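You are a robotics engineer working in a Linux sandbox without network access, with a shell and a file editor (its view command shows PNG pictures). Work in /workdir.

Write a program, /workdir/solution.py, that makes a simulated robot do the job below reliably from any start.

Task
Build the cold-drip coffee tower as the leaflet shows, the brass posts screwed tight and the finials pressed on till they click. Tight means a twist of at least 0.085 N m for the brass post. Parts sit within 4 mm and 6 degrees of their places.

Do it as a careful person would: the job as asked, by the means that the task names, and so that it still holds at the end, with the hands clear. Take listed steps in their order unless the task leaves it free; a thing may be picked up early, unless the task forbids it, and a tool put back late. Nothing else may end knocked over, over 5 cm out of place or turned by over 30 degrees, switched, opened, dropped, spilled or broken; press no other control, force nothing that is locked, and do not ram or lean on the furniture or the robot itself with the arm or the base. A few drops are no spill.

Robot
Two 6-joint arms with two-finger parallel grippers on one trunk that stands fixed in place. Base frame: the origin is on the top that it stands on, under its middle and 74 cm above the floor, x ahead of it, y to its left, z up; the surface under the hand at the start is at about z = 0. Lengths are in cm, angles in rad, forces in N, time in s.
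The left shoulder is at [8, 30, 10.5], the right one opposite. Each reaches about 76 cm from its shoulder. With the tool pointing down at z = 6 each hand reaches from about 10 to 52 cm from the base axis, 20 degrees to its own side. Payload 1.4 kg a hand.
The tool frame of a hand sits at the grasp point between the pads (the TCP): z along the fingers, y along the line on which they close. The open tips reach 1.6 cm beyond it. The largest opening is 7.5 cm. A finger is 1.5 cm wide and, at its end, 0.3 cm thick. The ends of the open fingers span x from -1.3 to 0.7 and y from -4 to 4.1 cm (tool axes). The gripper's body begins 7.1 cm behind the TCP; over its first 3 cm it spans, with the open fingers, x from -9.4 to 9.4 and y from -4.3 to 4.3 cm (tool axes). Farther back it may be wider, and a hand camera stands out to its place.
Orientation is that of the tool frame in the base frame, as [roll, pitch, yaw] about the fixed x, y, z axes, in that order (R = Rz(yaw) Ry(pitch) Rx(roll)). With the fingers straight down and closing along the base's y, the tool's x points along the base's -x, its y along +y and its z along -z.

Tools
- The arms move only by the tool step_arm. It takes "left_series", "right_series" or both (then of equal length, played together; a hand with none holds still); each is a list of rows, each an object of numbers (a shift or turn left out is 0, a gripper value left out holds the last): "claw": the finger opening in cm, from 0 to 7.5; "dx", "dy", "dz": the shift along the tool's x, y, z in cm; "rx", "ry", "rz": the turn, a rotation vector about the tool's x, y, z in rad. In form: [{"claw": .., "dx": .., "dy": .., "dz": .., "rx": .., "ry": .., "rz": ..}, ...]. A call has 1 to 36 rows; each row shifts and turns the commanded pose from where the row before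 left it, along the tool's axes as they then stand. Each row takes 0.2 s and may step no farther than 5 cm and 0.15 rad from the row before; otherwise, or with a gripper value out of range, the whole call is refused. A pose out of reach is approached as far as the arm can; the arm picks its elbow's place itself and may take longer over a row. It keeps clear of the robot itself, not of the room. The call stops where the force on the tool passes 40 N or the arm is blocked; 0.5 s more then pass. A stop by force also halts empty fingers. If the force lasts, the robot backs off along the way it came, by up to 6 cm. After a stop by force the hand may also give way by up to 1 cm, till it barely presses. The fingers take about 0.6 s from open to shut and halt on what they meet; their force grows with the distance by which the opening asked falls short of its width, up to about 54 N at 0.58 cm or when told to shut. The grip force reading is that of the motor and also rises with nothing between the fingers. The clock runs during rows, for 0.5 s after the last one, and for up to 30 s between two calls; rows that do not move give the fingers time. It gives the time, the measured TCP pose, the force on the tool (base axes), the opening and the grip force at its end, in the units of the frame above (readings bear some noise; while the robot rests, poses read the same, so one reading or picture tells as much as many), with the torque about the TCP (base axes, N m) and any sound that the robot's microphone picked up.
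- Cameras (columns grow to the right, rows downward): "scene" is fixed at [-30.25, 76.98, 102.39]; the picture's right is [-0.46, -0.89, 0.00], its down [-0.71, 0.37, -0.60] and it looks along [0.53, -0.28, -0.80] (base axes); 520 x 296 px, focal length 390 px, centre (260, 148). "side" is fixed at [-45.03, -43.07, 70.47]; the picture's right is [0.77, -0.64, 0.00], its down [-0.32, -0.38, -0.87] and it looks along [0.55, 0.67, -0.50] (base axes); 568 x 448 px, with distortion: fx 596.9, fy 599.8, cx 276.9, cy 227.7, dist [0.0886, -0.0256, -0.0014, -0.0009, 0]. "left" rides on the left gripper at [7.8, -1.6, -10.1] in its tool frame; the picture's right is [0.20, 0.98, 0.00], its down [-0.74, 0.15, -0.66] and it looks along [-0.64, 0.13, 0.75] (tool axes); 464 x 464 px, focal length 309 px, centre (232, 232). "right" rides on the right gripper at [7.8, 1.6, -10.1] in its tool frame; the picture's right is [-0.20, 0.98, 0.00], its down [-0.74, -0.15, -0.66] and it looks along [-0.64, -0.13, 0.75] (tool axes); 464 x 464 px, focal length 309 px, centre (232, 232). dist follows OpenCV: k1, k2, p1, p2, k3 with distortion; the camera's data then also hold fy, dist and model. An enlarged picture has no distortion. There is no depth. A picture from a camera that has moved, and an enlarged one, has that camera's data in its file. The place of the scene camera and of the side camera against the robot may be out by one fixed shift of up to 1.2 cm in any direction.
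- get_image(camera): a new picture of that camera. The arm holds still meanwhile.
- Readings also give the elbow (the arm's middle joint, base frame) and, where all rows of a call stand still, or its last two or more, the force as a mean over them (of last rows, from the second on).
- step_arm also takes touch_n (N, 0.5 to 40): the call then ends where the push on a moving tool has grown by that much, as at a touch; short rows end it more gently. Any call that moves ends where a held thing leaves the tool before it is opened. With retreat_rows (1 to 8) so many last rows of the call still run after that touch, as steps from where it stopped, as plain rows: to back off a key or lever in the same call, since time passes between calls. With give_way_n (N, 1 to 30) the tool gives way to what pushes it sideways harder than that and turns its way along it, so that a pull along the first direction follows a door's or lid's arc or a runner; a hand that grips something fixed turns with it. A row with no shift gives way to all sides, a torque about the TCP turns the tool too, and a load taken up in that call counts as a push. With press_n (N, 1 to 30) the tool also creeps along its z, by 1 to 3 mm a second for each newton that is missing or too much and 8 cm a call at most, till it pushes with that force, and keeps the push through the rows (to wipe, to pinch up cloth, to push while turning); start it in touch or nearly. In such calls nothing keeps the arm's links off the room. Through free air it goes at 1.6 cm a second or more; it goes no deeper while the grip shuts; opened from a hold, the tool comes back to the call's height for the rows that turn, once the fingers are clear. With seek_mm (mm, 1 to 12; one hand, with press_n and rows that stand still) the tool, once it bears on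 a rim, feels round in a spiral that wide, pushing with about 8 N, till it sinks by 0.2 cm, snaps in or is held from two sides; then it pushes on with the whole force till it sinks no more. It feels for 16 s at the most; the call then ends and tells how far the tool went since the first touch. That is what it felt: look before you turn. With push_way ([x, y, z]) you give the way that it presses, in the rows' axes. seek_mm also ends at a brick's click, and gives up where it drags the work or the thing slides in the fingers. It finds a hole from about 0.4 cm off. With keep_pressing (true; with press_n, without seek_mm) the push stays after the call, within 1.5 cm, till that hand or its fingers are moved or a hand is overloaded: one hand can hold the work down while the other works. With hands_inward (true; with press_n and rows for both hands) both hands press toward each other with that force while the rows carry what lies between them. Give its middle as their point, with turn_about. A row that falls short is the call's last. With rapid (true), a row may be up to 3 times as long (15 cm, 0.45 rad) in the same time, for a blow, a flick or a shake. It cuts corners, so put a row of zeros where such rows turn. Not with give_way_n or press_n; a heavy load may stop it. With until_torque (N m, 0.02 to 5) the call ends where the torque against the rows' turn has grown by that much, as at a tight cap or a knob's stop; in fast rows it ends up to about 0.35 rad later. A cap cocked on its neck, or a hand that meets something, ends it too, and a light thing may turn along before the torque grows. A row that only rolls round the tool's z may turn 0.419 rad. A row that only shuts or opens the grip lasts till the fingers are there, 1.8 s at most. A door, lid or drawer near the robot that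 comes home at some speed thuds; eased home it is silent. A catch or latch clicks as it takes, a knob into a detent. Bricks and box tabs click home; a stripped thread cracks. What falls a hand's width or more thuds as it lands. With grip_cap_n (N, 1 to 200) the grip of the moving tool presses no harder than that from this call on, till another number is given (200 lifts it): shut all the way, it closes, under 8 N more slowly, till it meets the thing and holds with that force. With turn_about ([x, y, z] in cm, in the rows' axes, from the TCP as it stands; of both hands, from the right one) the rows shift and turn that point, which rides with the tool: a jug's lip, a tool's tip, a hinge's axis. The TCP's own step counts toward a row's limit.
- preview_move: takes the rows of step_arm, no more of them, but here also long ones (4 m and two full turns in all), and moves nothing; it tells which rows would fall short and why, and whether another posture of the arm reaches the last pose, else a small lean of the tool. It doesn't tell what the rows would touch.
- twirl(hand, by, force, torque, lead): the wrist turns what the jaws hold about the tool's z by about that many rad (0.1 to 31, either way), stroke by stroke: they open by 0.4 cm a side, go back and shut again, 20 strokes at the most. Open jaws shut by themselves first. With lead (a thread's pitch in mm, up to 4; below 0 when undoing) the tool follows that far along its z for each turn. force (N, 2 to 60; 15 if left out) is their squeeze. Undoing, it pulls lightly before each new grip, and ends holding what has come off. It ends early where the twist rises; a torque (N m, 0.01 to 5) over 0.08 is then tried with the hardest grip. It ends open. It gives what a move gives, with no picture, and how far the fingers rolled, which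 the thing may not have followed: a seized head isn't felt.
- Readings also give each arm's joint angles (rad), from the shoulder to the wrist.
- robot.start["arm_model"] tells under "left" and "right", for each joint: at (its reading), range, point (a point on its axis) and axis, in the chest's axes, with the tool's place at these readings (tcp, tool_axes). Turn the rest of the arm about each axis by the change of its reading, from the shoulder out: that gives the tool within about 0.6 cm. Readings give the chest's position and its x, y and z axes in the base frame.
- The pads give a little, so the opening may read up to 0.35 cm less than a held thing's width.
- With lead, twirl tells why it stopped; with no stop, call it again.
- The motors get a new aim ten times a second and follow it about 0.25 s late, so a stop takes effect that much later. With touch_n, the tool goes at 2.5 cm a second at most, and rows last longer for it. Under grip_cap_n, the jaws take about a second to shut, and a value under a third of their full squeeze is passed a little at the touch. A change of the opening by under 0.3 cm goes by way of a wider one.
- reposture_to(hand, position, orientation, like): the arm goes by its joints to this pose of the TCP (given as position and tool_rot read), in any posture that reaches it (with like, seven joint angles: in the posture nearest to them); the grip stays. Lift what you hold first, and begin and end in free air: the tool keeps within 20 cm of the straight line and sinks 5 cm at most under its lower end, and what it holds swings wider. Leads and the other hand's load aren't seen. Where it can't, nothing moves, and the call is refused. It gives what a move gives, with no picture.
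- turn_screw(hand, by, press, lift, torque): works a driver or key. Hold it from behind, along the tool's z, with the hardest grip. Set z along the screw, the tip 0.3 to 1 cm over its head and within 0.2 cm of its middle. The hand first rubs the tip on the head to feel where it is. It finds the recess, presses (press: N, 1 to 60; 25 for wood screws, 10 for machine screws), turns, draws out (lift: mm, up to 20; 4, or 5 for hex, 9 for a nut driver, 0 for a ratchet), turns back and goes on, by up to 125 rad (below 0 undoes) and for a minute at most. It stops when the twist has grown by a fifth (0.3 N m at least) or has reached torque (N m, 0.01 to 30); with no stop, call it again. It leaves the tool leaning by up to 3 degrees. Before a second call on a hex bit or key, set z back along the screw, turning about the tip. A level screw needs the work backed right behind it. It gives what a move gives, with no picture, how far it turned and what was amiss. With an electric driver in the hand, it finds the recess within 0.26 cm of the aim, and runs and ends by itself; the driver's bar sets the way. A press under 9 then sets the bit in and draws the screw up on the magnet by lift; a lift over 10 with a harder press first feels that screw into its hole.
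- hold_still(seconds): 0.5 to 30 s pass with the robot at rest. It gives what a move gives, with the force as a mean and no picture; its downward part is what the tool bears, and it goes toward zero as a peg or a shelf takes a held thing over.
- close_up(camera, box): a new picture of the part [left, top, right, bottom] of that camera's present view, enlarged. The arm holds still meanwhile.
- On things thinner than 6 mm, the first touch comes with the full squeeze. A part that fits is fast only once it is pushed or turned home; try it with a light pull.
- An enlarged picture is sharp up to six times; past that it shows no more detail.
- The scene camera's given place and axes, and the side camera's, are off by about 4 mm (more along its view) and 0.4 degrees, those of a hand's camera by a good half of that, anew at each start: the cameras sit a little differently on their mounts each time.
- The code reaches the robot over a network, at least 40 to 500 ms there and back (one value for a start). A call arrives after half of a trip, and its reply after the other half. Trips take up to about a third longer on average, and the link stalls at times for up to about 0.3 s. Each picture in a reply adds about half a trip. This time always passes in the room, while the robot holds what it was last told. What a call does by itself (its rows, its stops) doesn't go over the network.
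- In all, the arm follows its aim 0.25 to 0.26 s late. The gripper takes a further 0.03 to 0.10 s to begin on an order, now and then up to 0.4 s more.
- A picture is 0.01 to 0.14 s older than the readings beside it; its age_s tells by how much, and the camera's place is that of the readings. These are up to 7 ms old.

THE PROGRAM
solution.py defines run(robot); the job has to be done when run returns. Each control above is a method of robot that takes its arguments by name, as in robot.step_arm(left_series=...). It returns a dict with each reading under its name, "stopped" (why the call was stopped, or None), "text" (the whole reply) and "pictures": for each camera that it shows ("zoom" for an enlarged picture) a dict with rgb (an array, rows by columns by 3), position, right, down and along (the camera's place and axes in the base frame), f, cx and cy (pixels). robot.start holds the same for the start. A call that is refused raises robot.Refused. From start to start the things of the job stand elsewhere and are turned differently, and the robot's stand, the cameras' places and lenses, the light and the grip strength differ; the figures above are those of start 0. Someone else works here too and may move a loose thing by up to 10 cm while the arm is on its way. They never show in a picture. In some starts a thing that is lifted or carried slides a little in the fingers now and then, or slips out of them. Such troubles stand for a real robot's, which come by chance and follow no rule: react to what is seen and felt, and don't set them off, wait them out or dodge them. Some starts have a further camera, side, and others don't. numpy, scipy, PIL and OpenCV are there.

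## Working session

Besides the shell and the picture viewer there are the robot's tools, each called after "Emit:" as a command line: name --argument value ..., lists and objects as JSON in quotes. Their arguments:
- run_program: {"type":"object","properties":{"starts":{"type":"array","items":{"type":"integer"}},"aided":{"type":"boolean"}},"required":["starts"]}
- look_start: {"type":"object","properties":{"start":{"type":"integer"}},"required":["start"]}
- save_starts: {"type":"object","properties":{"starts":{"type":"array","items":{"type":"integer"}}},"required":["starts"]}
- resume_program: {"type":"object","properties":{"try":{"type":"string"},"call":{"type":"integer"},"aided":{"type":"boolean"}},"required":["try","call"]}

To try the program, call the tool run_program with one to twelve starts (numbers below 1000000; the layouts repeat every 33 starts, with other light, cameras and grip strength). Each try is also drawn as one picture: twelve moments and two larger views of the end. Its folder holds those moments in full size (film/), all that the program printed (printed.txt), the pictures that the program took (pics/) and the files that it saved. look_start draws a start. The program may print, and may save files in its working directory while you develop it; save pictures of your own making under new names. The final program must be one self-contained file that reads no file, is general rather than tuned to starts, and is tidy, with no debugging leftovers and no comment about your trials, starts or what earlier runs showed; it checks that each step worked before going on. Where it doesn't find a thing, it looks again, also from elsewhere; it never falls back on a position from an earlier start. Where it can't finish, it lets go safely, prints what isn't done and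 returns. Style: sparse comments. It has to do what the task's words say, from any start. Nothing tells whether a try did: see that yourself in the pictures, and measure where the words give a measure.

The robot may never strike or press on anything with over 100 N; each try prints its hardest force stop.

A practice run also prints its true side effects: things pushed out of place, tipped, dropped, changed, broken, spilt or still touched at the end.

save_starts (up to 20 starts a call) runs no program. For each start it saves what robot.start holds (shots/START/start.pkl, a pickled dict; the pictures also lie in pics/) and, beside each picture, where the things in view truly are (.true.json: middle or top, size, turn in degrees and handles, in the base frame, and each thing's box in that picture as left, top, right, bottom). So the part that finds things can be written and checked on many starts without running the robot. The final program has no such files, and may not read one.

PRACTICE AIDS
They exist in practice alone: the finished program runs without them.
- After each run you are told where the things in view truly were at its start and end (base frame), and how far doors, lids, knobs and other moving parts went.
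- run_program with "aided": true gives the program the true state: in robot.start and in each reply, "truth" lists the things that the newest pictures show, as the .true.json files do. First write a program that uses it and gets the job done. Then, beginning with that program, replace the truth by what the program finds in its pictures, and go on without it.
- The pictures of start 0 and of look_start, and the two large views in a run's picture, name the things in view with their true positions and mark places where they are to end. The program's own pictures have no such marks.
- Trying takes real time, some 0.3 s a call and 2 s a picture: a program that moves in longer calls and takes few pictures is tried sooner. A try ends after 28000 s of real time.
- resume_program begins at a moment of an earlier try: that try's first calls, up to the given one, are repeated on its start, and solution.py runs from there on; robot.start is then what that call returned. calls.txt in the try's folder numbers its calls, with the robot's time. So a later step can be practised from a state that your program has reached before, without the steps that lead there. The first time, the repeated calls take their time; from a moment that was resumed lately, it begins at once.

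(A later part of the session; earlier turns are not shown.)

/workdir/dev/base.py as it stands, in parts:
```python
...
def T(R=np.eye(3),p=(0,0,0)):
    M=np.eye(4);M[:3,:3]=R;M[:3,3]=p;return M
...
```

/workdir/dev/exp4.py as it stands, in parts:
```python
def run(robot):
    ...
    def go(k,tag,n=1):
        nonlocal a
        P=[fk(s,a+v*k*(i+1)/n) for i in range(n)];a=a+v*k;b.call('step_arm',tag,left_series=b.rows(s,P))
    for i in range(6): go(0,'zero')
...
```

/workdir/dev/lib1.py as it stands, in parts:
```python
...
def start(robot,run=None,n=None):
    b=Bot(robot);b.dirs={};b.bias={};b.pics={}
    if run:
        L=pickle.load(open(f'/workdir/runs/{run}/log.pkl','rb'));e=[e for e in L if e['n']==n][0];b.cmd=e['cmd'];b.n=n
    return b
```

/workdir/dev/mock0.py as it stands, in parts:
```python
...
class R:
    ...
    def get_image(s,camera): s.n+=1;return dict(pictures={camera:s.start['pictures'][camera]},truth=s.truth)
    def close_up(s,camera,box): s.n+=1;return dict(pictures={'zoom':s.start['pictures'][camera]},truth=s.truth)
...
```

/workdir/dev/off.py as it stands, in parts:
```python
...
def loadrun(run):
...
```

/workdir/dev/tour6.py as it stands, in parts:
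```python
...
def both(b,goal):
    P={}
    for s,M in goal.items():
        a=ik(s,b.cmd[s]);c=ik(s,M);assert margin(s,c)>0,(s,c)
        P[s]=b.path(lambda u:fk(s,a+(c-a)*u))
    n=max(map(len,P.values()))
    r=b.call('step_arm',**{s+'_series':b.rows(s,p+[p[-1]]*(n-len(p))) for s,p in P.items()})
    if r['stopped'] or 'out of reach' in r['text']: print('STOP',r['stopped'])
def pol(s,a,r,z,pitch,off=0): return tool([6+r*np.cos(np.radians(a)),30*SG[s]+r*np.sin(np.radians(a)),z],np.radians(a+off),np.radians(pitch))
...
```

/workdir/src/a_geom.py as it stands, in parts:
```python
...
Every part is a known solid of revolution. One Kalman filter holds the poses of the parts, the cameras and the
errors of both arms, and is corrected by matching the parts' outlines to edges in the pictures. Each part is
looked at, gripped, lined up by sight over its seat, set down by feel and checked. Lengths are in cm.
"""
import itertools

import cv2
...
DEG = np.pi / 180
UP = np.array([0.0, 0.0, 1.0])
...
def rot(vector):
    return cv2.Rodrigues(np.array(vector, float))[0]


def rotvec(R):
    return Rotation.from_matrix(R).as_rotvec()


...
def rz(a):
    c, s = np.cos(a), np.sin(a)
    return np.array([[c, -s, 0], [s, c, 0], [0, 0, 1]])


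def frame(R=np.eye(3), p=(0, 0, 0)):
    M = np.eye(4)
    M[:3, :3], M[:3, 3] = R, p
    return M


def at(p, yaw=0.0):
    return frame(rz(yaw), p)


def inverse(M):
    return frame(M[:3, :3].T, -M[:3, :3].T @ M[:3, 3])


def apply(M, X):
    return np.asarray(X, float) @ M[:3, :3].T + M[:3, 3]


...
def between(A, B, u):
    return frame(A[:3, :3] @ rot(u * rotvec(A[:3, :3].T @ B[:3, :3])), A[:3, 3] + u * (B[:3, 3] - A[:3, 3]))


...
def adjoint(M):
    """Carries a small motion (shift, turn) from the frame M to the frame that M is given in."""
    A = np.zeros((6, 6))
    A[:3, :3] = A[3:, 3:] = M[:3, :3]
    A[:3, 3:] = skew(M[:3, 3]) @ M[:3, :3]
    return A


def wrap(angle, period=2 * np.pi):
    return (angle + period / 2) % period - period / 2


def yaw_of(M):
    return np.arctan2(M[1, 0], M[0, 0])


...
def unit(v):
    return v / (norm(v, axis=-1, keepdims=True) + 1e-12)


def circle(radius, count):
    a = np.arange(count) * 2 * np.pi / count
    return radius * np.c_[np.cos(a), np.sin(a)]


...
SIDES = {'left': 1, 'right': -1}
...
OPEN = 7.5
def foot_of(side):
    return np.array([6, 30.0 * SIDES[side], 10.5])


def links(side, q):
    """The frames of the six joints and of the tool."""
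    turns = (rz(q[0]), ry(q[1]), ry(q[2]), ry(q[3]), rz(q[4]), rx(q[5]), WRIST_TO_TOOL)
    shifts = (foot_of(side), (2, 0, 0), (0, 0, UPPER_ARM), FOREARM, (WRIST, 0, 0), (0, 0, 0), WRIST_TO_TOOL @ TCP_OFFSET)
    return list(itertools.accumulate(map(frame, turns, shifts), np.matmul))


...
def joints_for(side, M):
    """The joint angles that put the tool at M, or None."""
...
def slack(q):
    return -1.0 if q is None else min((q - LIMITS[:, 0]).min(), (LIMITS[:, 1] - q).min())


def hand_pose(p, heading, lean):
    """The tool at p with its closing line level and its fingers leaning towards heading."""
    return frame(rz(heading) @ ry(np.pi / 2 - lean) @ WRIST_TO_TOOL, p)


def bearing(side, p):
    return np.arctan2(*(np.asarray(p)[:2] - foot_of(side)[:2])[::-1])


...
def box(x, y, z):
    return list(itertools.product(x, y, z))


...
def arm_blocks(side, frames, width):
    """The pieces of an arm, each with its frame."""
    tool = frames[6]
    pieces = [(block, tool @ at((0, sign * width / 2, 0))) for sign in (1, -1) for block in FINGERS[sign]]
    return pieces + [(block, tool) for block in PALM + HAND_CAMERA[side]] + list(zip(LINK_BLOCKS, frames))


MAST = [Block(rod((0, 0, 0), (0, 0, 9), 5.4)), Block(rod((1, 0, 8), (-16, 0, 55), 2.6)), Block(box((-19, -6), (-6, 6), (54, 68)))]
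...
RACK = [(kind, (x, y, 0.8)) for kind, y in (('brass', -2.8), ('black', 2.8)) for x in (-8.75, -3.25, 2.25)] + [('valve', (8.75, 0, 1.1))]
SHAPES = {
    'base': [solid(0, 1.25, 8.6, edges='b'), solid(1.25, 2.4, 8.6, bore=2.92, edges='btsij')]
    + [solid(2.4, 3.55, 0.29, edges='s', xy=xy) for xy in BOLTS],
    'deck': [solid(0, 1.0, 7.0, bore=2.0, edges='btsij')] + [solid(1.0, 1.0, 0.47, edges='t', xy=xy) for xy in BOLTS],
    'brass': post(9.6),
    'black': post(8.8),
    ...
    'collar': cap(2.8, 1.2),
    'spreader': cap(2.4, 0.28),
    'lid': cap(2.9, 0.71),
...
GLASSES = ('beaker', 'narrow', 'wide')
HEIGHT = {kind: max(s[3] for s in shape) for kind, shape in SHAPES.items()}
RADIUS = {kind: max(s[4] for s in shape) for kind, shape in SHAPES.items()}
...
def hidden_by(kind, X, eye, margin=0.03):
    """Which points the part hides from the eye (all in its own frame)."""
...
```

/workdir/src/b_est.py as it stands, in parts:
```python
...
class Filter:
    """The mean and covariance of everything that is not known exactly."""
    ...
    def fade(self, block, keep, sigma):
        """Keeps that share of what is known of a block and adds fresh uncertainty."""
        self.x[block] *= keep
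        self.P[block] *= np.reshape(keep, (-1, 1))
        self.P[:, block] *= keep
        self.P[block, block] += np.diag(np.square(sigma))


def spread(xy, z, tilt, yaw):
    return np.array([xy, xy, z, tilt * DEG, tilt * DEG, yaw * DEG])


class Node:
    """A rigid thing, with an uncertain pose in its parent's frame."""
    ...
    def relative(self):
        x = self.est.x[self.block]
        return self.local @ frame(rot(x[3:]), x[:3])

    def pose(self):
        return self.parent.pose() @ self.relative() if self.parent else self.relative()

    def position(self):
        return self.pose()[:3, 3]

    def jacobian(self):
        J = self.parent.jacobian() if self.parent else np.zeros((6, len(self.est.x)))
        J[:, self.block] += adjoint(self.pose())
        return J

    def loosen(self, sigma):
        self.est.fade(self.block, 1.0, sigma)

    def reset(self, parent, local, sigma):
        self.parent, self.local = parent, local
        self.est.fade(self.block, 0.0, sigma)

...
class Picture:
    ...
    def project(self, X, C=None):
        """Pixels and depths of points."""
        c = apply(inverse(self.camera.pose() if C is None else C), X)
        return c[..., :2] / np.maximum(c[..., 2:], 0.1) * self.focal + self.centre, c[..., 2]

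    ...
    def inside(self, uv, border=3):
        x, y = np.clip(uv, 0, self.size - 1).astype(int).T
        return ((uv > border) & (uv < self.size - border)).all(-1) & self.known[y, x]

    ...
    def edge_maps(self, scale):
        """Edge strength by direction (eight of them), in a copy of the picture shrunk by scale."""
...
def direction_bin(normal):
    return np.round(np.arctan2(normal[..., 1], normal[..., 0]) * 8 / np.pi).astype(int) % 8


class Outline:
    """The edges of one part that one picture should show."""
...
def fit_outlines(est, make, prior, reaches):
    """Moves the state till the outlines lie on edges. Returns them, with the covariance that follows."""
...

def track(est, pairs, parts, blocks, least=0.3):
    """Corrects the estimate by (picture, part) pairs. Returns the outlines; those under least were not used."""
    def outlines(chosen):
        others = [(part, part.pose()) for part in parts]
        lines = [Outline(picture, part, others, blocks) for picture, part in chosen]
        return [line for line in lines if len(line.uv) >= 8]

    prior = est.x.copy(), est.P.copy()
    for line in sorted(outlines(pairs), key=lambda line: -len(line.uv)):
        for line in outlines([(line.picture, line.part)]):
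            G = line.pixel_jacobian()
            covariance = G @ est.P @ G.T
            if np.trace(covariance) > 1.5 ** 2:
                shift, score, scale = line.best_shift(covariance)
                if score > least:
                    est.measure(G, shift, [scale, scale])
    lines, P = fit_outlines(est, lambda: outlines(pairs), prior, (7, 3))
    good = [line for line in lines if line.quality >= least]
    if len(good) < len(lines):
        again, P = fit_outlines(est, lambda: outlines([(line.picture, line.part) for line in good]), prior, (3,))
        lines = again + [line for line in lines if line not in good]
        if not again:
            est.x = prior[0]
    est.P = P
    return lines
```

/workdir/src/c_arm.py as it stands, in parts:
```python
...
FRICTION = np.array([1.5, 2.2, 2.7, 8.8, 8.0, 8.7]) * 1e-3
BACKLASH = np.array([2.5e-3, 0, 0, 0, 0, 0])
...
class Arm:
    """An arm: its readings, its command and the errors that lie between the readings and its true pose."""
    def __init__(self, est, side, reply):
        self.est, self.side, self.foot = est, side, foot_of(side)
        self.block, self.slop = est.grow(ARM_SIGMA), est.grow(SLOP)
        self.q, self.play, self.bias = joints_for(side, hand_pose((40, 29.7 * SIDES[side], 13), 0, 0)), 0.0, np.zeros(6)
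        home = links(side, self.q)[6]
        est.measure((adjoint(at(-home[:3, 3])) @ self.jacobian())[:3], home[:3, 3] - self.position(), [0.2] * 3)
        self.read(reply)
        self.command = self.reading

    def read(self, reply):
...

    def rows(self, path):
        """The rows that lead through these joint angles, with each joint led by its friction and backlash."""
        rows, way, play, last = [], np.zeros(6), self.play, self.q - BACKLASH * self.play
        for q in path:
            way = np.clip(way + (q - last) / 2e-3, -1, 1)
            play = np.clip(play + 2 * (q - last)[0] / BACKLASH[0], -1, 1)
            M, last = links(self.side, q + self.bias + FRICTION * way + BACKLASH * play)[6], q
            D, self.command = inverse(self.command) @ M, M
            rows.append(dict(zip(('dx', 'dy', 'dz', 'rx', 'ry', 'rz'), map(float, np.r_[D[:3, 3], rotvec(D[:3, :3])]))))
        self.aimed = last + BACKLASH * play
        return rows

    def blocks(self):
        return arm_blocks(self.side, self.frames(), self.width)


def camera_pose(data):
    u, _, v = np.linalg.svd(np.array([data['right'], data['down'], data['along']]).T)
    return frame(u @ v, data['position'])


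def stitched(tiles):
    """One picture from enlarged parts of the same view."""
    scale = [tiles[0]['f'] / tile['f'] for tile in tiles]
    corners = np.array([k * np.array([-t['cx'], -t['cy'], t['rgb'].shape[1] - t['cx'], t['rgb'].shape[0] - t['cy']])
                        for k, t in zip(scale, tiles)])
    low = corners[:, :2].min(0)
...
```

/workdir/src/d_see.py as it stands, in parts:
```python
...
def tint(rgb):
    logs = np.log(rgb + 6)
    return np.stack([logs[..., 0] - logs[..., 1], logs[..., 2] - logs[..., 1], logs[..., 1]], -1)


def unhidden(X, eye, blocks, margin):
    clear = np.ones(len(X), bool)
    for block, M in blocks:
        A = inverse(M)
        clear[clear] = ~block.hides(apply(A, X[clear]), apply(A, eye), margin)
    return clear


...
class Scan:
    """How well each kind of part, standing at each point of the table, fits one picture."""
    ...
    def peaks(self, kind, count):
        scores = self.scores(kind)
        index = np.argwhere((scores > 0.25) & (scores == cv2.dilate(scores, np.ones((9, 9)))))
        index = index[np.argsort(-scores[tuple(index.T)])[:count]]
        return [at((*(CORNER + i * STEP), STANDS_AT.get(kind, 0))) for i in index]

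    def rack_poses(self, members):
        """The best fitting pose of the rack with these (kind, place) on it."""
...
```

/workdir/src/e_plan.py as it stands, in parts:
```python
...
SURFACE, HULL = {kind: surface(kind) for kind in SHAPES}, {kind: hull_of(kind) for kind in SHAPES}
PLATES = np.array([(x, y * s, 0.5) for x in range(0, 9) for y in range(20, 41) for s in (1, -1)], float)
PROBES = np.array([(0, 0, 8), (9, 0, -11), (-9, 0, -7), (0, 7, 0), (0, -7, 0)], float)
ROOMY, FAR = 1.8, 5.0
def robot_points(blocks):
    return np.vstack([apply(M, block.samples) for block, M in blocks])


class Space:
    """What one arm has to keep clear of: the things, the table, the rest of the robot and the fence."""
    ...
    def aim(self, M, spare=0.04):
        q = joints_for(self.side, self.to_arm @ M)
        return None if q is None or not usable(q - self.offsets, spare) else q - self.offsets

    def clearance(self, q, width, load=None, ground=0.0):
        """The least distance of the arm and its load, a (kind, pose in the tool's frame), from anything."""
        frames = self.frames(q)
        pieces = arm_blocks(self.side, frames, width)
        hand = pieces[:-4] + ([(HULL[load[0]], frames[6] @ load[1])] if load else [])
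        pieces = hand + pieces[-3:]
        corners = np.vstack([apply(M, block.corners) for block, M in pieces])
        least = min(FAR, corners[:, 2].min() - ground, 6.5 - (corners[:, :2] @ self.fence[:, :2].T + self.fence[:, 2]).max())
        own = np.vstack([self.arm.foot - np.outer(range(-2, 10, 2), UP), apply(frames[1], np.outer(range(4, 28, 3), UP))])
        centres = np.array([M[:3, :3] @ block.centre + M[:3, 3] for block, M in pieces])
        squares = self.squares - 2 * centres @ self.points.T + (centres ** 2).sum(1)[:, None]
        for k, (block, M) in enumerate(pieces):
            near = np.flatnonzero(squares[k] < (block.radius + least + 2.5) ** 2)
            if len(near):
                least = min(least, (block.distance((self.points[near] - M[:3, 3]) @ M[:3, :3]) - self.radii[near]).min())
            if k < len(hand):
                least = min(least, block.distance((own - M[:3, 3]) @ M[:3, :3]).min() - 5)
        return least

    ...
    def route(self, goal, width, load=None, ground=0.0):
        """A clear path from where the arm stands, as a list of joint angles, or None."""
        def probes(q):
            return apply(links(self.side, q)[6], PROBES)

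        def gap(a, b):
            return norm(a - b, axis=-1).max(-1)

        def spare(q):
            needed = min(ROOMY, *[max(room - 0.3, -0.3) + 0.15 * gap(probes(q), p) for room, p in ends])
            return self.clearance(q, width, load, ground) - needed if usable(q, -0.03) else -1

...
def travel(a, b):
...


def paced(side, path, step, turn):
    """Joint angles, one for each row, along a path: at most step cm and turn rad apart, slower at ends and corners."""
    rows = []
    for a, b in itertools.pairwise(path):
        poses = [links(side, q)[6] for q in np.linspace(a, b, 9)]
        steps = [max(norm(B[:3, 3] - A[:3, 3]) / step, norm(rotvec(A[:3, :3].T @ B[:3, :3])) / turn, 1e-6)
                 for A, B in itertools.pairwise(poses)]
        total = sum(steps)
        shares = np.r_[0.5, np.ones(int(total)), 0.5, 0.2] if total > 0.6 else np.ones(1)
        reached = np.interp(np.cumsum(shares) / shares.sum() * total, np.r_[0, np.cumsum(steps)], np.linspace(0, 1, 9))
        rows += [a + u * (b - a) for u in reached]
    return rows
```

View /workdir/my/a.png

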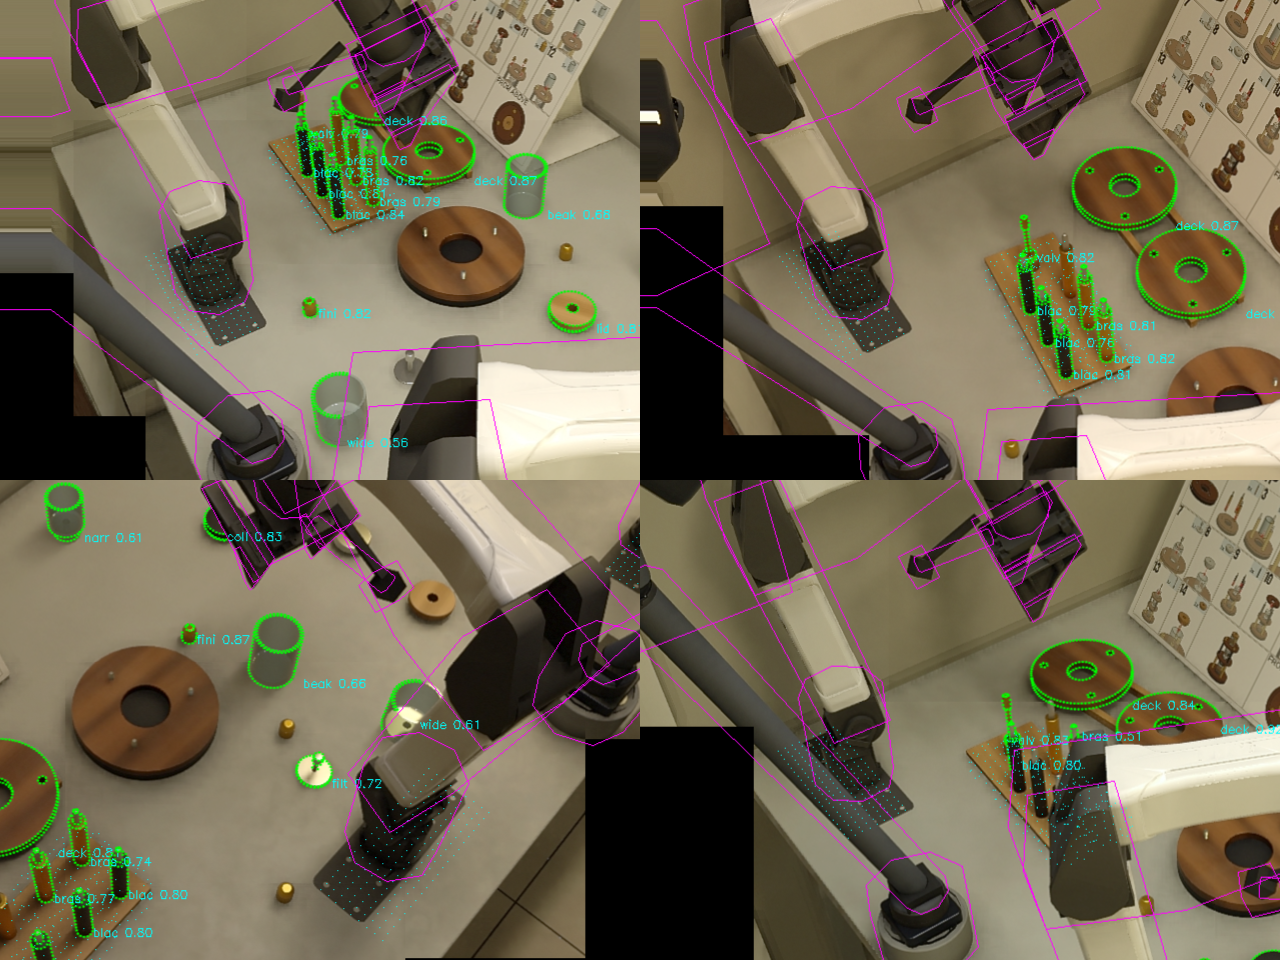

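```bash
cd /workdir; python - <<'E'
s=open('/workdir/src/e_plan.py').read()
s=s.replace("for x in range(0, 9) for y","for x in range(2, 10) for y")
s=s.replace("""        corners = np.vstack([apply(M, block.corners) for block, M in pieces])
        least = min(FAR, corners[:, 2].min() - ground, 6.5 - (corners[:, :2] @ self.fence[:, :2].T + self.fence[:, 2]).max())
""","""        corners = [apply(M, block.corners) for block, M in pieces]
        beyond = (np.vstack(corners)[:, :2] @ self.fence[:, :2].T + self.fence[:, 2]).max()
        least = min(FAR, 6.5 - beyond, np.vstack(corners[:-3] + corners[-1:])[:, 2].min() - ground)
""")
s=s.replace("max(room - 0.3, -0.3) + 0.15 * gap(probes(q), p)","room - 0.3 + 0.15 * gap(probes(q), p)")
open('/workdir/src/e_plan.py','w').write(s)
s=open('/workdir/src/c_arm.py').read()
s=s.replace("self.q, self.play, self.bias = joints_for(side, hand_pose((40, 29.7 * SIDES[side], 13), 0, 0)), 0.0, np.zeros(6)","self.q, self.play, self.load = joints_for(side, hand_pose((40, 29.7 * SIDES[side], 13), 0, 0)), 0.0, None")
s=s.replace("""        self.read(reply)
        self.command = self.reading
""","""        self.read(reply)
        self.lose_command()
""")
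a=s.index("    def rows(self, path):");b=s.index("    def blocks(self):")
s=s[:a]+'''    def rows(self, path):
        """The rows that lead through these joint angles, with each joint led by its friction and backlash."""
        rows, way, play, last = [], np.zeros(6), self.play, self.q - BACKLASH * self.play
        for q in path:
            way = np.clip(way + (q - last) / 2e-3, -1, 1)
            play = np.clip(play + 2 * (q - last)[0] / BACKLASH[0], -1, 1)
            M, last = links(self.side, q + FRICTION * way + BACKLASH * play)[6], q
            D = inverse(self.command) @ M
            pieces = int(max(norm(D[:3, 3]) / 4.9, norm(rotvec(D[:3, :3])) / 0.147)) + 1
            for A, B in itertools.pairwise(between(self.command, M, u) for u in np.linspace(0, 1, pieces + 1)):
                D = inverse(A) @ B
                rows.append(dict(zip(('dx', 'dy', 'dz', 'rx', 'ry', 'rz'), map(float, np.r_[D[:3, 3], rotvec(D[:3, :3])]))))
            self.command = frame(rot(rotvec(M[:3, :3])), M[:3, 3])
        self.expected = links(self.side, last + BACKLASH * play)[6]
        return rows

    def lose_command(self):
        """After a stop the command lies near the reading."""
        self.command, self.free_moves = self.reading, 0

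    def learn_command(self):
        """A free move that ends off its aim tells where the command really lies."""
        self.free_moves += 1
        self.command = between(self.command, self.reading @ inverse(self.expected) @ self.command, max(0.8 / self.free_moves, 0.2))

'''+s[b:]
open('/workdir/src/c_arm.py','w').write(s)
s=open('/workdir/src/b_est.py').read()
s=s.replace('''    def loosen(self, sigma):
        self.est.fade(self.block, 1.0, sigma)
''','''    def loosen(self, sigma, about=None):
        """Lets it have moved, about its own frame or one given in its parent's."""
        A = np.eye(6) if about is None else adjoint(inverse(self.relative()) @ about)
        self.est.P[self.block, self.block] += A @ np.diag(np.square(sigma)) @ A.T
''')
s=s.replace("def track(est, pairs, parts, blocks, least=0.3):","def track(est, pairs, parts, blocks, least=0.42, search=True):")
s=s.replace("    for line in sorted(outlines(pairs), key=lambda line: -len(line.uv)):","    for line in sorted(outlines(pairs if search else []), key=lambda line: -len(line.uv)):")
s=s.replace("lambda: outlines(pairs), prior, (7, 3))","lambda: outlines(pairs), prior, (7 if search else 4, 3))")
open('/workdir/src/b_est.py','w').write(s)
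s=open('/workdir/src/a_geom.py').read()
s=s.replace('''def bearing(side, p):''','''def heading_of(M):
    return np.arctan2(-M[0, 1], M[1, 1])


def bearing(side, p):''')
s=s.replace("import itertools\n","import copy\nimport itertools\n")
open('/workdir/src/a_geom.py','w').write(s)
E
cat > src/f_bench.py <<'E'


# ---------------------------------------------------------------- the bench

class Trouble(Exception):
    """Something did not go as planned."""


class Blocked(Trouble):
    """A move was stopped."""


class Part(Node):
    """A part that is missing, loose, held or built."""

    def __init__(self, est, kind):
        super().__init__(est, kind, np.eye(4), np.ones(6))
        self.state, self.ever_seen, self.matched, self.doubts, self.sharpest, self.fits = 'missing', False, False, 0, np.inf, {}

    def middle(self):
        return apply(self.pose(), UP * HEIGHT[self.kind] / 2)


LOOSE_KINDS = ['base', 'deck', 'deck', 'collar', 'lid', *GLASSES, 'spreader', 'filter', 'finial', 'finial', 'finial']
ALIKE = {kind: family for family in (GLASSES, ('spreader', 'filter')) for kind in family}
BOLTED = ('base', 'deck')
REACHED = (SPOTS[:, 0] > -5) & (np.min([norm(SPOTS[:, :2] - foot_of(side)[:2], axis=1) for side in SIDES], 0) < 68)


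def trial(picture, M, members, others, blocks, yaw=0):
    """Fits (kind, place) members of a frame near M to one picture, apart from the estimate. Returns outlines and pose."""
    est, picture = Filter(), copy.copy(picture)
    picture.camera = Node(est, 'camera', picture.camera.pose(), np.zeros(6))
    holder = Node(est, 'holder', M, spread(1.5, 0.03, 0.3, yaw))
    nodes = [Node(est, kind, at(place), spread(0.05, 0, 0, 0), holder) for kind, place in members]

    def outlines():
        hiding = others + [(node, node.pose()) for node in nodes]
        return [line for line in (Outline(picture, node, hiding, blocks) for node in nodes) if len(line.uv) >= 8]

    return fit_outlines(est, outlines, (est.x.copy(), est.P.copy()), (4, 3))[0], holder.pose()


def bolt_yaw(picture, part, others, blocks):
    """The turn of the base or a deck at which its three studs or holes fit best, or None if that is not plain."""
    M, C = part.pose(), picture.camera.pose()
    eye, yaws, scores = C[:3, 3], np.arange(0, 360, 1.5) * DEG, []
    _, _, z0, z1, r, _, _, _ = SHAPES[part.kind][-1]
    if z1 > z0:
        across = unit(np.cross(UP, eye - M[:3, 3]))
        offsets = np.array([s * r * across + z * UP for s in (1, -1) for z in np.linspace(z0 + 0.15, z1 - 0.15, 4)])
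        way = np.tile(UP, (8, 1))
    else:
        offsets, way = np.c_[circle(r, 8), np.full(8, z1)], np.c_[circle(1, 8)[:, ::-1] * [-1, 1], np.zeros(8)]
    X = (M[:3, 3] + 5.5 * np.c_[np.cos(yaws), np.sin(yaws), 0 * yaws][:, None] + offsets).reshape(-1, 3)
    uv = picture.project(X, C)[0]
    along = picture.project(X + 0.01 * np.tile(way, (len(yaws), 1)), C)[0] - uv
    seen = picture.inside(uv) & unhidden(X, eye, blocks, 0.2)
    for other, N in others:
        if other is not part:
            seen &= ~hidden_by(other.kind, apply(inverse(N), X), apply(inverse(N), eye))
    x, y = np.clip(uv, 0, picture.size - 1).astype(int).T
    strength = np.where(seen, picture.edge_maps(1)[direction_bin(along[:, ::-1] * [-1, 1]), y, x], 0)
    scores = strength.reshape(3, -1, 8).mean(2).sum(0)
    best = np.argmax(scores)
    rival = scores[np.abs(wrap(yaws[:len(scores)] - yaws[best], 120 * DEG)) > 12 * DEG].max()
    return yaws[best] if scores[best] > max(0.9, 1.5 * rival) else None


class Bench:
    """What is known of the robot and the things, and the ways to move and to look."""

    def __init__(self, robot):
        self.robot, self.est = robot, Filter()
        self.arms = {side: Arm(self.est, side, robot.start) for side in SIDES}
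        self.parts = [Part(self.est, kind) for kind in LOOSE_KINDS + [kind for kind, _ in RACK]]
        self.rack, self.base = Part(self.est, 'rack'), self.parts[0]
        self.in_rack = dict(zip(self.parts[len(LOOSE_KINDS):], RACK))
        self.cameras, self.views, self.table, self.rests, self.heard = {}, {}, {}, [], ''
        for name, data in robot.start['pictures'].items():
            self.add_camera(name, data)
        self.unseen = np.ones(len(SPOTS))
        self.rng = np.random.default_rng(0)
        self.known_free = [(x, 30 * s) for x in (-14, 6) for s in (1, -1)]
        self.known_free += [p for arm in self.arms.values() for p in arm.foot[:2] + circle(6, 8)]
        self.known_free += [p for arm in self.arms.values() for p in arm.position()[:2] + circle(4, 8)]

    def add_camera(self, name, data):
        if name in SIDES:
            local, sigma = inverse(self.arms[name].reading) @ camera_pose(data), [0.15, 0.15, 0.3, 0.005, 0.004, 0.004]
        else:
            local, sigma = camera_pose(data), spread(0.9, 0.9, 0.4, 0.4)
        self.cameras[name] = Node(self.est, 'camera', local, sigma, self.arms.get(name))
        self.views[name] = Picture(self.cameras[name], data)

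    def known(self):
        return [part for part in self.parts if part.state != 'missing']

    def missing(self):
        return [part for part in self.parts if part.state == 'missing']

    def blocks(self):
        return [piece for arm in self.arms.values() for piece in arm.blocks()] + [(block, np.eye(4)) for block in MAST]

    def other(self, arm):
        return self.arms['left' if arm.side == 'right' else 'right']

    # -------- moving

    def space(self, arm, without=(), alone=False):
        """What the arm has to keep clear of; alone leaves out the other arm, which can make way."""
        things = [part for part in self.parts + [self.rack] if part.ever_seen and part.state != 'held']
        points = [apply(part.pose(), SURFACE[part.kind]) for part in things if part not in without]
        other = self.other(arm).blocks()
        robot = robot_points((other[-4:-3] if alone else other) + [(block, np.eye(4)) for block in MAST])
        discs = [part.position()[:2] + circle(max(RADIUS[part.kind], 4), 8) for part in things]
        fence = ConvexHull(np.vstack(discs + [self.known_free])).equations
        return Space(arm, np.vstack(points + self.rests + [PLATES]), robot, fence)

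    def ground(self):
        """The height to stay above because of things whose places are not known."""
        return max([0] + [HEIGHT[part.kind] + STANDS_AT.get(part.kind, 0) for part in self.missing()])

    def call(self, name, **arguments):
        reply = getattr(self.robot, name)(**arguments)
        self.heard += reply['text']
        for arm in self.arms.values():
            arm.read(reply)
        return reply

    def play(self, arm, path, step=4.3, turn=0.135, claw=None, free=True, rest=0, **options):
        """Moves through the joint angles of path. Returns why it was stopped, if that was asked for by options."""
        rows = arm.rows(paced(arm.side, [arm.q] + list(path), step, turn)) + [{'dx': 0.0}] * rest
        if claw is not None:
            rows[0]['claw'] = float(claw)
        for chunk in np.array_split(np.array(rows), (len(rows) + 35) // 36):
            reply = self.call('step_arm', **{arm.side + '_series': list(chunk)}, **options)
            if reply['stopped'] or 'out of reach' in reply['text']:
                arm.lose_command()
                self.check_load(arm)
                if options and reply['stopped']:
                    return reply['stopped']
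                raise Blocked(f'the {arm.side} arm was stopped: {reply["stopped"] or "out of reach"}')
        self.check_load(arm)
        if free and norm((arm.reading - arm.expected)[:3, 3]) < (1.0 if arm.free_moves > 1 else 2.5):
            arm.learn_command()
        return None

    def check_load(self, arm):
        part = arm.load
        if part and arm.width < 0.5 * part.width:
            where = part.position()
            arm.load, part.state = None, 'missing'
            part.reset(None, at((*where[:2], 0)), spread(5, 0.03, 0.3, 0))
            raise Trouble(f'the {part.kind} slipped out of the fingers')

    def claw(self, arm, opening):
        self.call('step_arm', **{arm.side + '_series': [{'claw': float(opening)}]})

    def glide(self, arm, M, step=1.5, turn=0.1, **options):
        """Moves the tool straight to the true pose M."""
        A = arm.pose()
        pieces = int(max(norm((M - A)[:3, 3]) / 12, norm(rotvec(A[:3, :3].T @ M[:3, :3])) / 1.2)) + 1
        poses = [between(A, M, u) for u in np.linspace(0, 1, pieces + 1)[1:]]
        return self.follow(arm, poses, step, turn, **options)

    def follow(self, arm, poses, step=1.5, turn=0.1, **options):
        """Moves the tool through true poses, on straight lines."""
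        path, A = [], arm.pose()
        for B in poses:
            count = int(max(norm((B - A)[:3, 3]) / step, norm(rotvec(A[:3, :3].T @ B[:3, :3])) / turn) * 2) + 1
            path += [arm.aim(between(A, B, u)) for u in np.linspace(0, 1, count + 1)[1:]]
            A = B
        if any(q is None or slack(q) < -0.01 for q in path):
            raise Trouble(f'a pose is out of the {arm.side} arm\'s reach')
        return self.play(arm, [np.array(path)], step, turn, **options)

    def go(self, arm, goal, opening=None):
        """Moves to the joint angles goal by a clear way."""
        load = arm.load and (arm.load.kind, arm.load.relative())
        path = self.space(arm).route(goal, max(arm.width, opening or 0), load, self.ground())
        if path is None:
            raise Trouble(f'no clear way for the {arm.side} arm')
        self.play(arm, path[1:], claw=opening)

    def make_way(self, arm, places):
        """Parks the arm away from these places, unless it is well away from them."""
        def room(q):
            points = np.array([M[:3, 3] for M in space.frames(q)[2:]] + list(apply(space.frames(q)[6], PROBES)))
            return norm(points[:, None, :2] - np.array(places)[:, :2], axis=2).min()

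        space = self.space(arm)
        if room(arm.q) > 24:
            return
        poses = [hand_pose(arm.foot * [1, 1, 0] + rz(a) @ (r, 0, 22), a, 15 * DEG) for a in np.arange(-100, 101, 10) * DEG for r in (20, 24)]
        goals = [q for q in map(space.aim, poses) if q is not None and space.clearance(q, arm.width) > ROOMY]
        best = max(goals + [arm.q], key=lambda q: min(room(q), 30) - 2 * travel(q, arm.q))
        if room(best) > room(arm.q) + 2:
            self.go(arm, best)

    # -------- looking

    def snap(self, name, box=None):
        if box is None:
            return self.robot.get_image(camera=name)['pictures'][name]
        return self.robot.close_up(camera=name, box=[int(round(edge)) for edge in box])['pictures']['zoom']

    def look(self, arm):
        data = self.snap(arm.side)
        if arm.side not in self.cameras:
            self.add_camera(arm.side, data)
        return self.study(arm.side, data)

    def overview(self, name, weights):
        """Looks over the table in enlarged pictures of a fixed camera."""
        view = self.views[name]
        uv, depth = view.project(SPOTS + 2 * UP)
        wanted = view.inside(uv, 0) & (weights > 0.05 * weights.max()) & (depth > 10)
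        if not wanted.any():
            return
        size = view.size / np.clip(np.median(depth[wanted]) / view.focal[0] / 0.14, 1.5, 4)
        low, high = np.maximum(uv[wanted].min(0) - 12, 0), np.minimum(uv[wanted].max(0) + 12, view.size)
        low = np.minimum(low, view.size - size)
        edges = [np.linspace(a, max(a, b - n), int(max(b - a - n, 0) / (n - 3) + 1.8)) for a, b, n in zip(low, high, size)]
        boxes = [np.r_[corner, corner + size] for corner in map(np.array, itertools.product(*edges))]
        tiles = [self.snap(name, box) for box in boxes if ((uv[wanted] > box[:2]) & (uv[wanted] < box[2:])).all(1).any()]
        if tiles:
            self.study(name, stitched(tiles))

    def study(self, name, data):
        """Corrects the estimate by a picture and finds in it what is missing or has moved. Returns the outlines by part."""
        picture, est, blocks, known = Picture(self.cameras[name], data), self.est, self.blocks(), self.known()
        eye = picture.camera.position()
        coarseness = {part: norm(part.middle() - eye) / picture.focal[0] for part in known}
        before, sure = (est.x.copy(), est.P.copy()), self.sure_of(picture.camera)
        lines = track(est, [(picture, part) for part in known if coarseness[part] < 0.3], known, blocks)
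        plain = [line for line in lines if len(line.uv) > 0.7 * line.whole]
        if not sure and sum(line.quality > 0.6 for line in lines) < max(2, 0.5 * len(plain)):
            est.x, est.P = before
            if len(known) > 2:
                return {}
        for part in self.parts:
            part.matched = any(line.part is part and line.quality >= 0.42 for line in lines)
        for line in plain:
            if line.part.state == 'loose' and coarseness[line.part] < 0.2:
                line.part.doubts = 0 if line.part.matched else line.part.doubts + 1
        if any(part.matched for part in self.in_rack):
            for part in self.in_rack:
                part.doubts = 0
        wanted = [part for part in self.parts if part.state == 'missing' or any(line.part is part for line in plain) and part.doubts]
        if wanted:
            self.discover(name, picture, wanted, blocks)
        for part in self.known():
            if part.state == 'loose' and part.doubts > 1:
                self.lose(part)
            elif part.state == 'loose' and part.matched and (part.kind in ALIKE or part.kind in BOLTED):
                self.identify(picture, part, blocks)
        return {line.part: line for line in lines}

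    def sure_of(self, camera):
        J = camera.jacobian()[3:]
        return np.trace(J @ self.est.P @ J.T) < (1.5 * DEG) ** 2

    def lose(self, part):
        for member in self.in_rack if part in self.in_rack else [part]:
            member.state, member.doubts, member.sharpest = 'missing', 0, np.inf
        self.unseen[:] = 1

    def discover(self, name, picture, wanted, blocks):
        def others():
            return [(part, part.pose()) for part in self.known() if part not in wanted]

        eye, (uv, depth) = picture.camera.position(), picture.project(SPOTS)
        shown = picture.inside(uv, 12) & (depth > 5) & REACHED
        shown[shown] = unhidden(SPOTS[shown], eye, blocks, 1.0)
        tints = tint(picture.smooth[tuple(uv[shown].astype(int).T[::-1])])
        tints = tints[(np.abs(tints[:, :2] - (0.08, -0.25)) < 0.15).all(1)]
        if len(tints) > 15:
            self.table[name] = np.median(tints, 0)
        if name not in self.table:
            return
        scan, found = Scan(picture, blocks, self.table[name], REACHED), []
        racked = [part for part in self.in_rack if part in wanted]
        members = [self.in_rack[part] for part in racked]
        for M in scan.rack_poses(members) if racked else []:
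            lines, M = trial(picture, M, members, others(), blocks, 5)
            if sum(line.quality > 0.6 for line in lines) >= max(0.55 * len(members), 1):
                self.rack.reset(None, M, spread(3, 0.03, 0.2, 5))
                self.rack.ever_seen = True
                for part in racked:
                    part.reset(self.rack, at(self.in_rack[part][1]), spread(0.08, 0.04, 0.6, 0))
                    part.state = 'loose'
                found += racked
                wanted = [part for part in wanted if part not in racked]
        sightings = []
        for kind in {kind for part in wanted if part not in self.in_rack for kind in ALIKE.get(part.kind, [part.kind])}:
            for peak in scan.peaks(kind, 7 if kind == 'finial' else 4):
                score = scan.scores(kind)[tuple(np.round((peak[:2, 3] - CORNER) / STEP).astype(int))]
                lines, M = trial(picture, peak, [(kind, (0, 0, 0))], others(), blocks)
                if lines and lines[0].quality > 0.58 and lines[0].quality + score > 1.13 and len(lines[0].uv) > 0.55 * lines[0].whole:
                    sightings.append((lines[0].quality + score + (kind in BOLTED), kind, M))
        for _, kind, M in sorted(sightings, key=lambda sighting: -sighting[0]):
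            fitting = [part for part in wanted if part not in self.in_rack and kind in ALIKE.get(part.kind, [part.kind])]
            taken = any(norm((N - M)[:2, 3]) < RADIUS[kind] + RADIUS[part.kind] - 0.5 for part, N in others() if part.state == 'loose')
            lines = trial(picture, M, [(kind, (0, 0, 0))], others(), blocks)[0] if fitting and not taken else []
            if lines and len(lines[0].uv) > 0.55 * lines[0].whole:
                part = min(fitting, key=lambda part: norm((part.pose() - M)[:2, 3]) if part.ever_seen else 12 + (part.kind != kind))
                if part.state == 'missing' or norm((part.pose() - M)[:2, 3]) < 15:
                    part.reset(None, at(M[:3, 3], yaw_of(part.pose())), spread(3, 0.03, 0.3, 0))
                    part.state, part.sharpest, part.fits = 'loose', np.inf, {kind: 1e-3}
                    self.relabel(part)
                    found.append(part)
                    wanted = [other for other in wanted if other is not part]
        for part in found:
            part.ever_seen, part.matched, part.doubts = True, True, 0
        if found:
            track(self.est, [(picture, part) for part in found], self.known(), blocks, search=False)
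        for part, M in others():
            shown[shown] = ~hidden_by(part.kind, apply(inverse(M), SPOTS[shown]), apply(inverse(M), eye), -1.0)
        self.unseen[shown] *= np.interp(norm(SPOTS[shown] - eye, axis=1) / picture.focal[0], (0.15, 0.3), (0.12, 1))

    def identify(self, picture, part, blocks):
        """Tells parts that look alike apart, and finds the turn of studs and holes, in the sharpest picture so far."""
        coarseness = max(norm(part.middle() - picture.camera.position()) / picture.focal[0], 0.06)
        if coarseness > 0.8 * part.sharpest:
            return
        others = [(other, other.pose()) for other in self.known() if other is not part]
        if part.kind in BOLTED:
            yaw = bolt_yaw(picture, part, others, blocks) if coarseness < 0.2 else None
            if yaw is not None:
                turn = wrap(yaw - yaw_of(part.pose()), 120 * DEG)
                if part.sharpest == np.inf or abs(turn) > 3 * DEG:
                    part.reset(None, part.pose() @ at((0, 0, 0), turn), spread(1, 0.03, 0.3, 2.5))
                    track(self.est, [(picture, part)], self.known(), blocks, search=False)
                part.sharpest = coarseness
            return
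        fits = {kind: trial(picture, part.pose(), [(kind, (0, 0, 0))], others, blocks)[0] for kind in ALIKE[part.kind]}
        if all(lines and len(lines[0].uv) > 0.7 * lines[0].whole for lines in fits.values()):
            part.sharpest, part.fits = coarseness, {kind: lines[0].quality / coarseness for kind, lines in fits.items()}
            self.relabel(part)

    def relabel(self, part):
        family = [other for other in self.parts if other.kind in ALIKE.get(part.kind, ()) and other.state in ('loose', 'missing')]
        kinds = [other.kind for other in family]
        gains = [[other.fits.get(kind, 0) for kind in kinds] for other in family]
        for other, k in zip(family, linear_sum_assignment(gains, maximize=True)[1] if family else []):
            if other.kind != kinds[k]:
                other.kind = kinds[k]
                other.loosen(spread(0.5, 0, 0, 0))

    def likely(self):
        """How likely a missing part is at each spot of the table."""
        hints = [part for part in self.missing() if part.ever_seen]
        around = [part.position()[:2] for part in hints or self.known()] or [(35, 0)]
        distance = norm(SPOTS[:, None, :2] - np.array(around), axis=2).min(1)
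        return REACHED * self.unseen * (np.exp(-(distance / (14 if hints else 22)) ** 2) + 0.01)

    def peek(self, arms, points, weights, farthest=60):
        """Takes a hand's camera to where it sees most of the weighted points, and looks."""
        def gain(arm, space, q, blocks):
            frames = space.frames(q)
            C = frames[6] @ self.cameras[arm.side].relative()
            uv, depth = self.views[arm.side].project(points, C)
            distance = norm(points - C[:3, 3], axis=1)
            shown = self.views[arm.side].inside(uv, 30) & (depth > 8) & (distance < farthest)
            if blocks is None:
                shown &= uv[:, 1] < 0.62 * self.views[arm.side].size[1]
            else:
                shown[shown] = unhidden(points[shown], C[:3, 3], arm_blocks(arm.side, frames, arm.width) + blocks, 0.6)
            return weights[shown] @ (1.4 - distance[shown] / farthest) / (1 + 0.1 * travel(q, arm.q))

        choices, ground = [], self.ground()
        for arm in arms:
            space, goals = self.space(arm), []
            for a, r, z, turn, lean in self.rng.uniform((-2, 17, 12, -1.4, -0.1), (2, 36, 30, 1.4, 0.6), (500, 5)):
                goals.append(space.aim(hand_pose(arm.foot * [1, 1, 0] + rz(a) @ (r, 0, z), a + turn, lean), 0.08))
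            goals = sorted((q for q in goals if q is not None), key=lambda q: -gain(arm, space, q, None))
            clear = itertools.islice((q for q in goals if space.clearance(q, arm.width, None, ground) > ROOMY + 0.5), 8)
            blocks = self.other(arm).blocks() + [(block, np.eye(4)) for block in MAST]
            choices += [(gain(arm, space, q, blocks), arm, q) for q in clear]
        for _, arm, q in sorted(choices, key=lambda choice: -choice[0])[:4]:
            try:
                self.go(arm, q)
            except Blocked:
                continue
            except Trouble:
                continue
            return self.look(arm)
        return {}

    def search(self, done):
        """Looks from one place after another till done()."""
        fixed = [name for name in self.cameras if name not in SIDES]
        for attempt in range(22):
            if done():
                return
            if attempt % 7 == 4:
                self.overview(fixed[(attempt // 7 + 1) % len(fixed)], self.likely())
            else:
                self.peek([arm for arm in self.arms.values() if not arm.load], SPOTS, self.likely())
        if not done():
            raise Trouble('not found: ' + ', '.join(part.kind for part in self.missing()))

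    def survey(self):
        """Finds all the parts and learns the errors of both arms."""
        for arm in self.arms.values():
            self.play(arm, [arm.q - (0, 0.22, 0, 0, 0, 0)], claw=OPEN)
        for name in self.cameras:
            if name not in SIDES and len(self.known()) < 10:
                self.overview(name, REACHED * (SPOTS[:, 0] < 66))
        for arm in self.arms.values():
            self.look(arm)
        for _ in range(2):
            for arm in self.arms.values():
                known, spots = [part.middle() for part in self.known()], self.likely() * bool(self.missing())
                self.peek([arm], np.vstack([SPOTS] + known), np.r_[spots, np.full(len(known), 0.3 if self.sure_of(arm) else 5)], 70)
        self.search(lambda: not self.missing())
E
python - <<'E'
s=open('/workdir/src/e_plan.py').read()
a=s.index("def paced(")
s=s[:a]+'''def paced(side, path, step, turn):
    """Joint angles, one for each row, at most step cm and turn rad apart and slower where a leg begins and ends.

    Each leg of the path is given by its end or by all of its points."""
    rows, last = [], path[0]
    for leg in path[1:]:
        leg = np.vstack([last, leg]) if np.ndim(leg) == 2 else np.linspace(last, leg, 9)
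        poses = [links(side, q)[6] for q in leg]
        steps = [max(norm(B[:3, 3] - A[:3, 3]) / step, norm(rotvec(A[:3, :3].T @ B[:3, :3])) / turn, 1e-6)
                 for A, B in itertools.pairwise(poses)]
        total = sum(steps)
        shares = np.r_[0.5, np.ones(int(total)), 0.5, 0.2] if total > 0.6 else np.ones(1)
        marks = np.cumsum(shares) / shares.sum() * total
        rows += list(np.array([np.interp(marks, np.r_[0, np.cumsum(steps)], angles) for angles in leg.T]).T)
        last = leg[-1]
    return rows
'''
open('/workdir/src/e_plan.py','w').write(s)
s=open('/workdir/src/f_bench.py').read()
a=s.index("    def glide(");b=s.index("    def follow(")
s=s[:a]+s[b:]
s=s.replace("""            except Blocked:
                continue
""","")
open('/workdir/src/f_bench.py','w').write(s)
E
cat > my/t15.py <<'E'
exec(open('/workdir/dev/off.py').read())
for S in map(int,sys.argv[1:]):
    pics,truth=loadrun(f'015_start{S}');t0=time.time()
    class R: start=pickle.load(open(f'/workdir/shots/{S}/start.pkl','rb'))
    b=Bench(R);o=[]
    seq=[stitched([d for d in pics if d['tag']=='tile'])]+[d for d in pics if d['tag']=='hand']+[d for d in pics if d['tag']=='cal'][:4]
    for d in seq:
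        for a in b.arms.values(): a.read(d['last'])
        L=b.study(d['cam'],d);o.append('%d%s'%(len(b.missing()),'' if L or d['tag']=='tile' else '!'))
    err=[];bad=[]
    for p in b.known():
        c=[(np.hypot(*(p.position()[:2]-k[1:])),k,t) for k,t in truth.items()];dist,k,t=min(c,key=lambda a:a[0])
        if dist<1.5 and k[0]==p.kind:
            err.append(dist)
            if p.kind=='deck': bad.append('yaw %.1f'%(wrap(yaw_of(p.pose())-np.radians(t['yaw']+90),120*DEG)/DEG))
        elif p.kind!='base' and (dist<1.5 or any(kk[0]==p.kind for kk in truth) and sum(kk[0]==p.kind for kk in truth)>=sum(x.kind==p.kind for x in b.parts)): bad.append((p.kind,p.position()[:2].round(1),k[0],round(dist,1)))
    print(S,' '.join(o),[p.kind for p in b.missing()],'err %.2f %.2f'%(np.median(err),max(err)),bad,'base',b.base.position()[:2].round(1),round(yaw_of(b.base.pose())/DEG),round(b.base.sharpest,2),'%.0fs'%(time.time()-t0))
E
(OMP_NUM_THREADS=1 python my/t15.py 1 3 4 6 7 13 > /tmp/o1 2>&1 &  OMP_NUM_THREADS=1 python my/t15.py 19 21 23 27 30 17 > /tmp/o2 2>&1; wait); cat /tmp/o1 /tmp/o2 | tail -30
```

```text
1 6 6 6! 6 6! 3 3 2 1 1 0 0 0 1 1 ['finial'] err 0.23 0.48 ['yaw 0.8', 'yaw 0.7'] base [36.7 17.1] 0 0.11 11s
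3 7 7 7! 7 7! 1 1 1 1 1 1 1 1 1 1 ['narrow'] err 0.27 0.49 ['yaw 0.5', 'yaw 0.5'] base [ 36.6 -13. ] 1 0.11 15s
4 8 7 7! 7 7! 3 2 2 1 1 1 1 1 1 0 [] err 0.19 0.34 ['yaw 0.5', 'yaw 0.4'] base [36.5 -3. ] 0 0.13 15s
6 7 7 7! 7 7! 7 7! 7 7 7 7 7 0 0 0 [] err 0.34 0.47 ['yaw 0.1', 'yaw -0.1'] base [36.7 36.8] 0 0.11 10s
7 8 8! 8! 8! 8! 8! 8! 5 4 4 2 1 1 1 1 ['finial'] err 0.33 0.38 ['yaw 0.1', 'yaw -0.0'] base [36.8 37. ] 0 0.11 10s
13 6 3 3! 3 3! 1 1! 1 1 1 1 1 1 1 1 ['wide'] err 0.52 0.79 ['yaw -0.8', 'yaw -0.9'] base [36.7 37. ] -1 0.11 12s
19 12 12! 12! 12! 9 1 0 1 0 0 0 0 0 0 0 [] err 0.34 0.54 ['yaw 0.0', 'yaw 0.1'] base [ 36.8 -13.2] 0 0.11 10s
21 2 1 1 1 1 1 1 1 1 1 1 1 1 1 1 ['filter'] err 0.37 0.77 ['yaw 0.3', 'yaw 0.3'] base [31.7 -8. ] 1 0.13 13s
23 2 2 2! 2 2! 2 2! 2 1 1 0 0 0 0 0 [] err 0.40 0.57 ['yaw -0.4', 'yaw -0.4'] base [36.8 16.9] 0 0.1 9s
27 12 12 11 11 8 0 0 0 0 0 0 0 0 0 0 [] err 0.19 0.44 ['yaw 0.4', 'yaw 0.4'] base [ 36.7 -12.9] 0 0.11 12s
30 3 2 2! 2 2 1 1 1 1 1 0 0 0 0 0 [] err 0.22 0.37 ['yaw 0.4', 'yaw 0.4'] base [36.6 17.1] 1 0.1 12s
17 8 8 8! 8 8! 7 7! 7 7 7 7 7 0 0 0 [] err 0.17 0.37 ['yaw 0.3', 'yaw 0.4'] base [36.5 26.8] 0 0.1 9s
```

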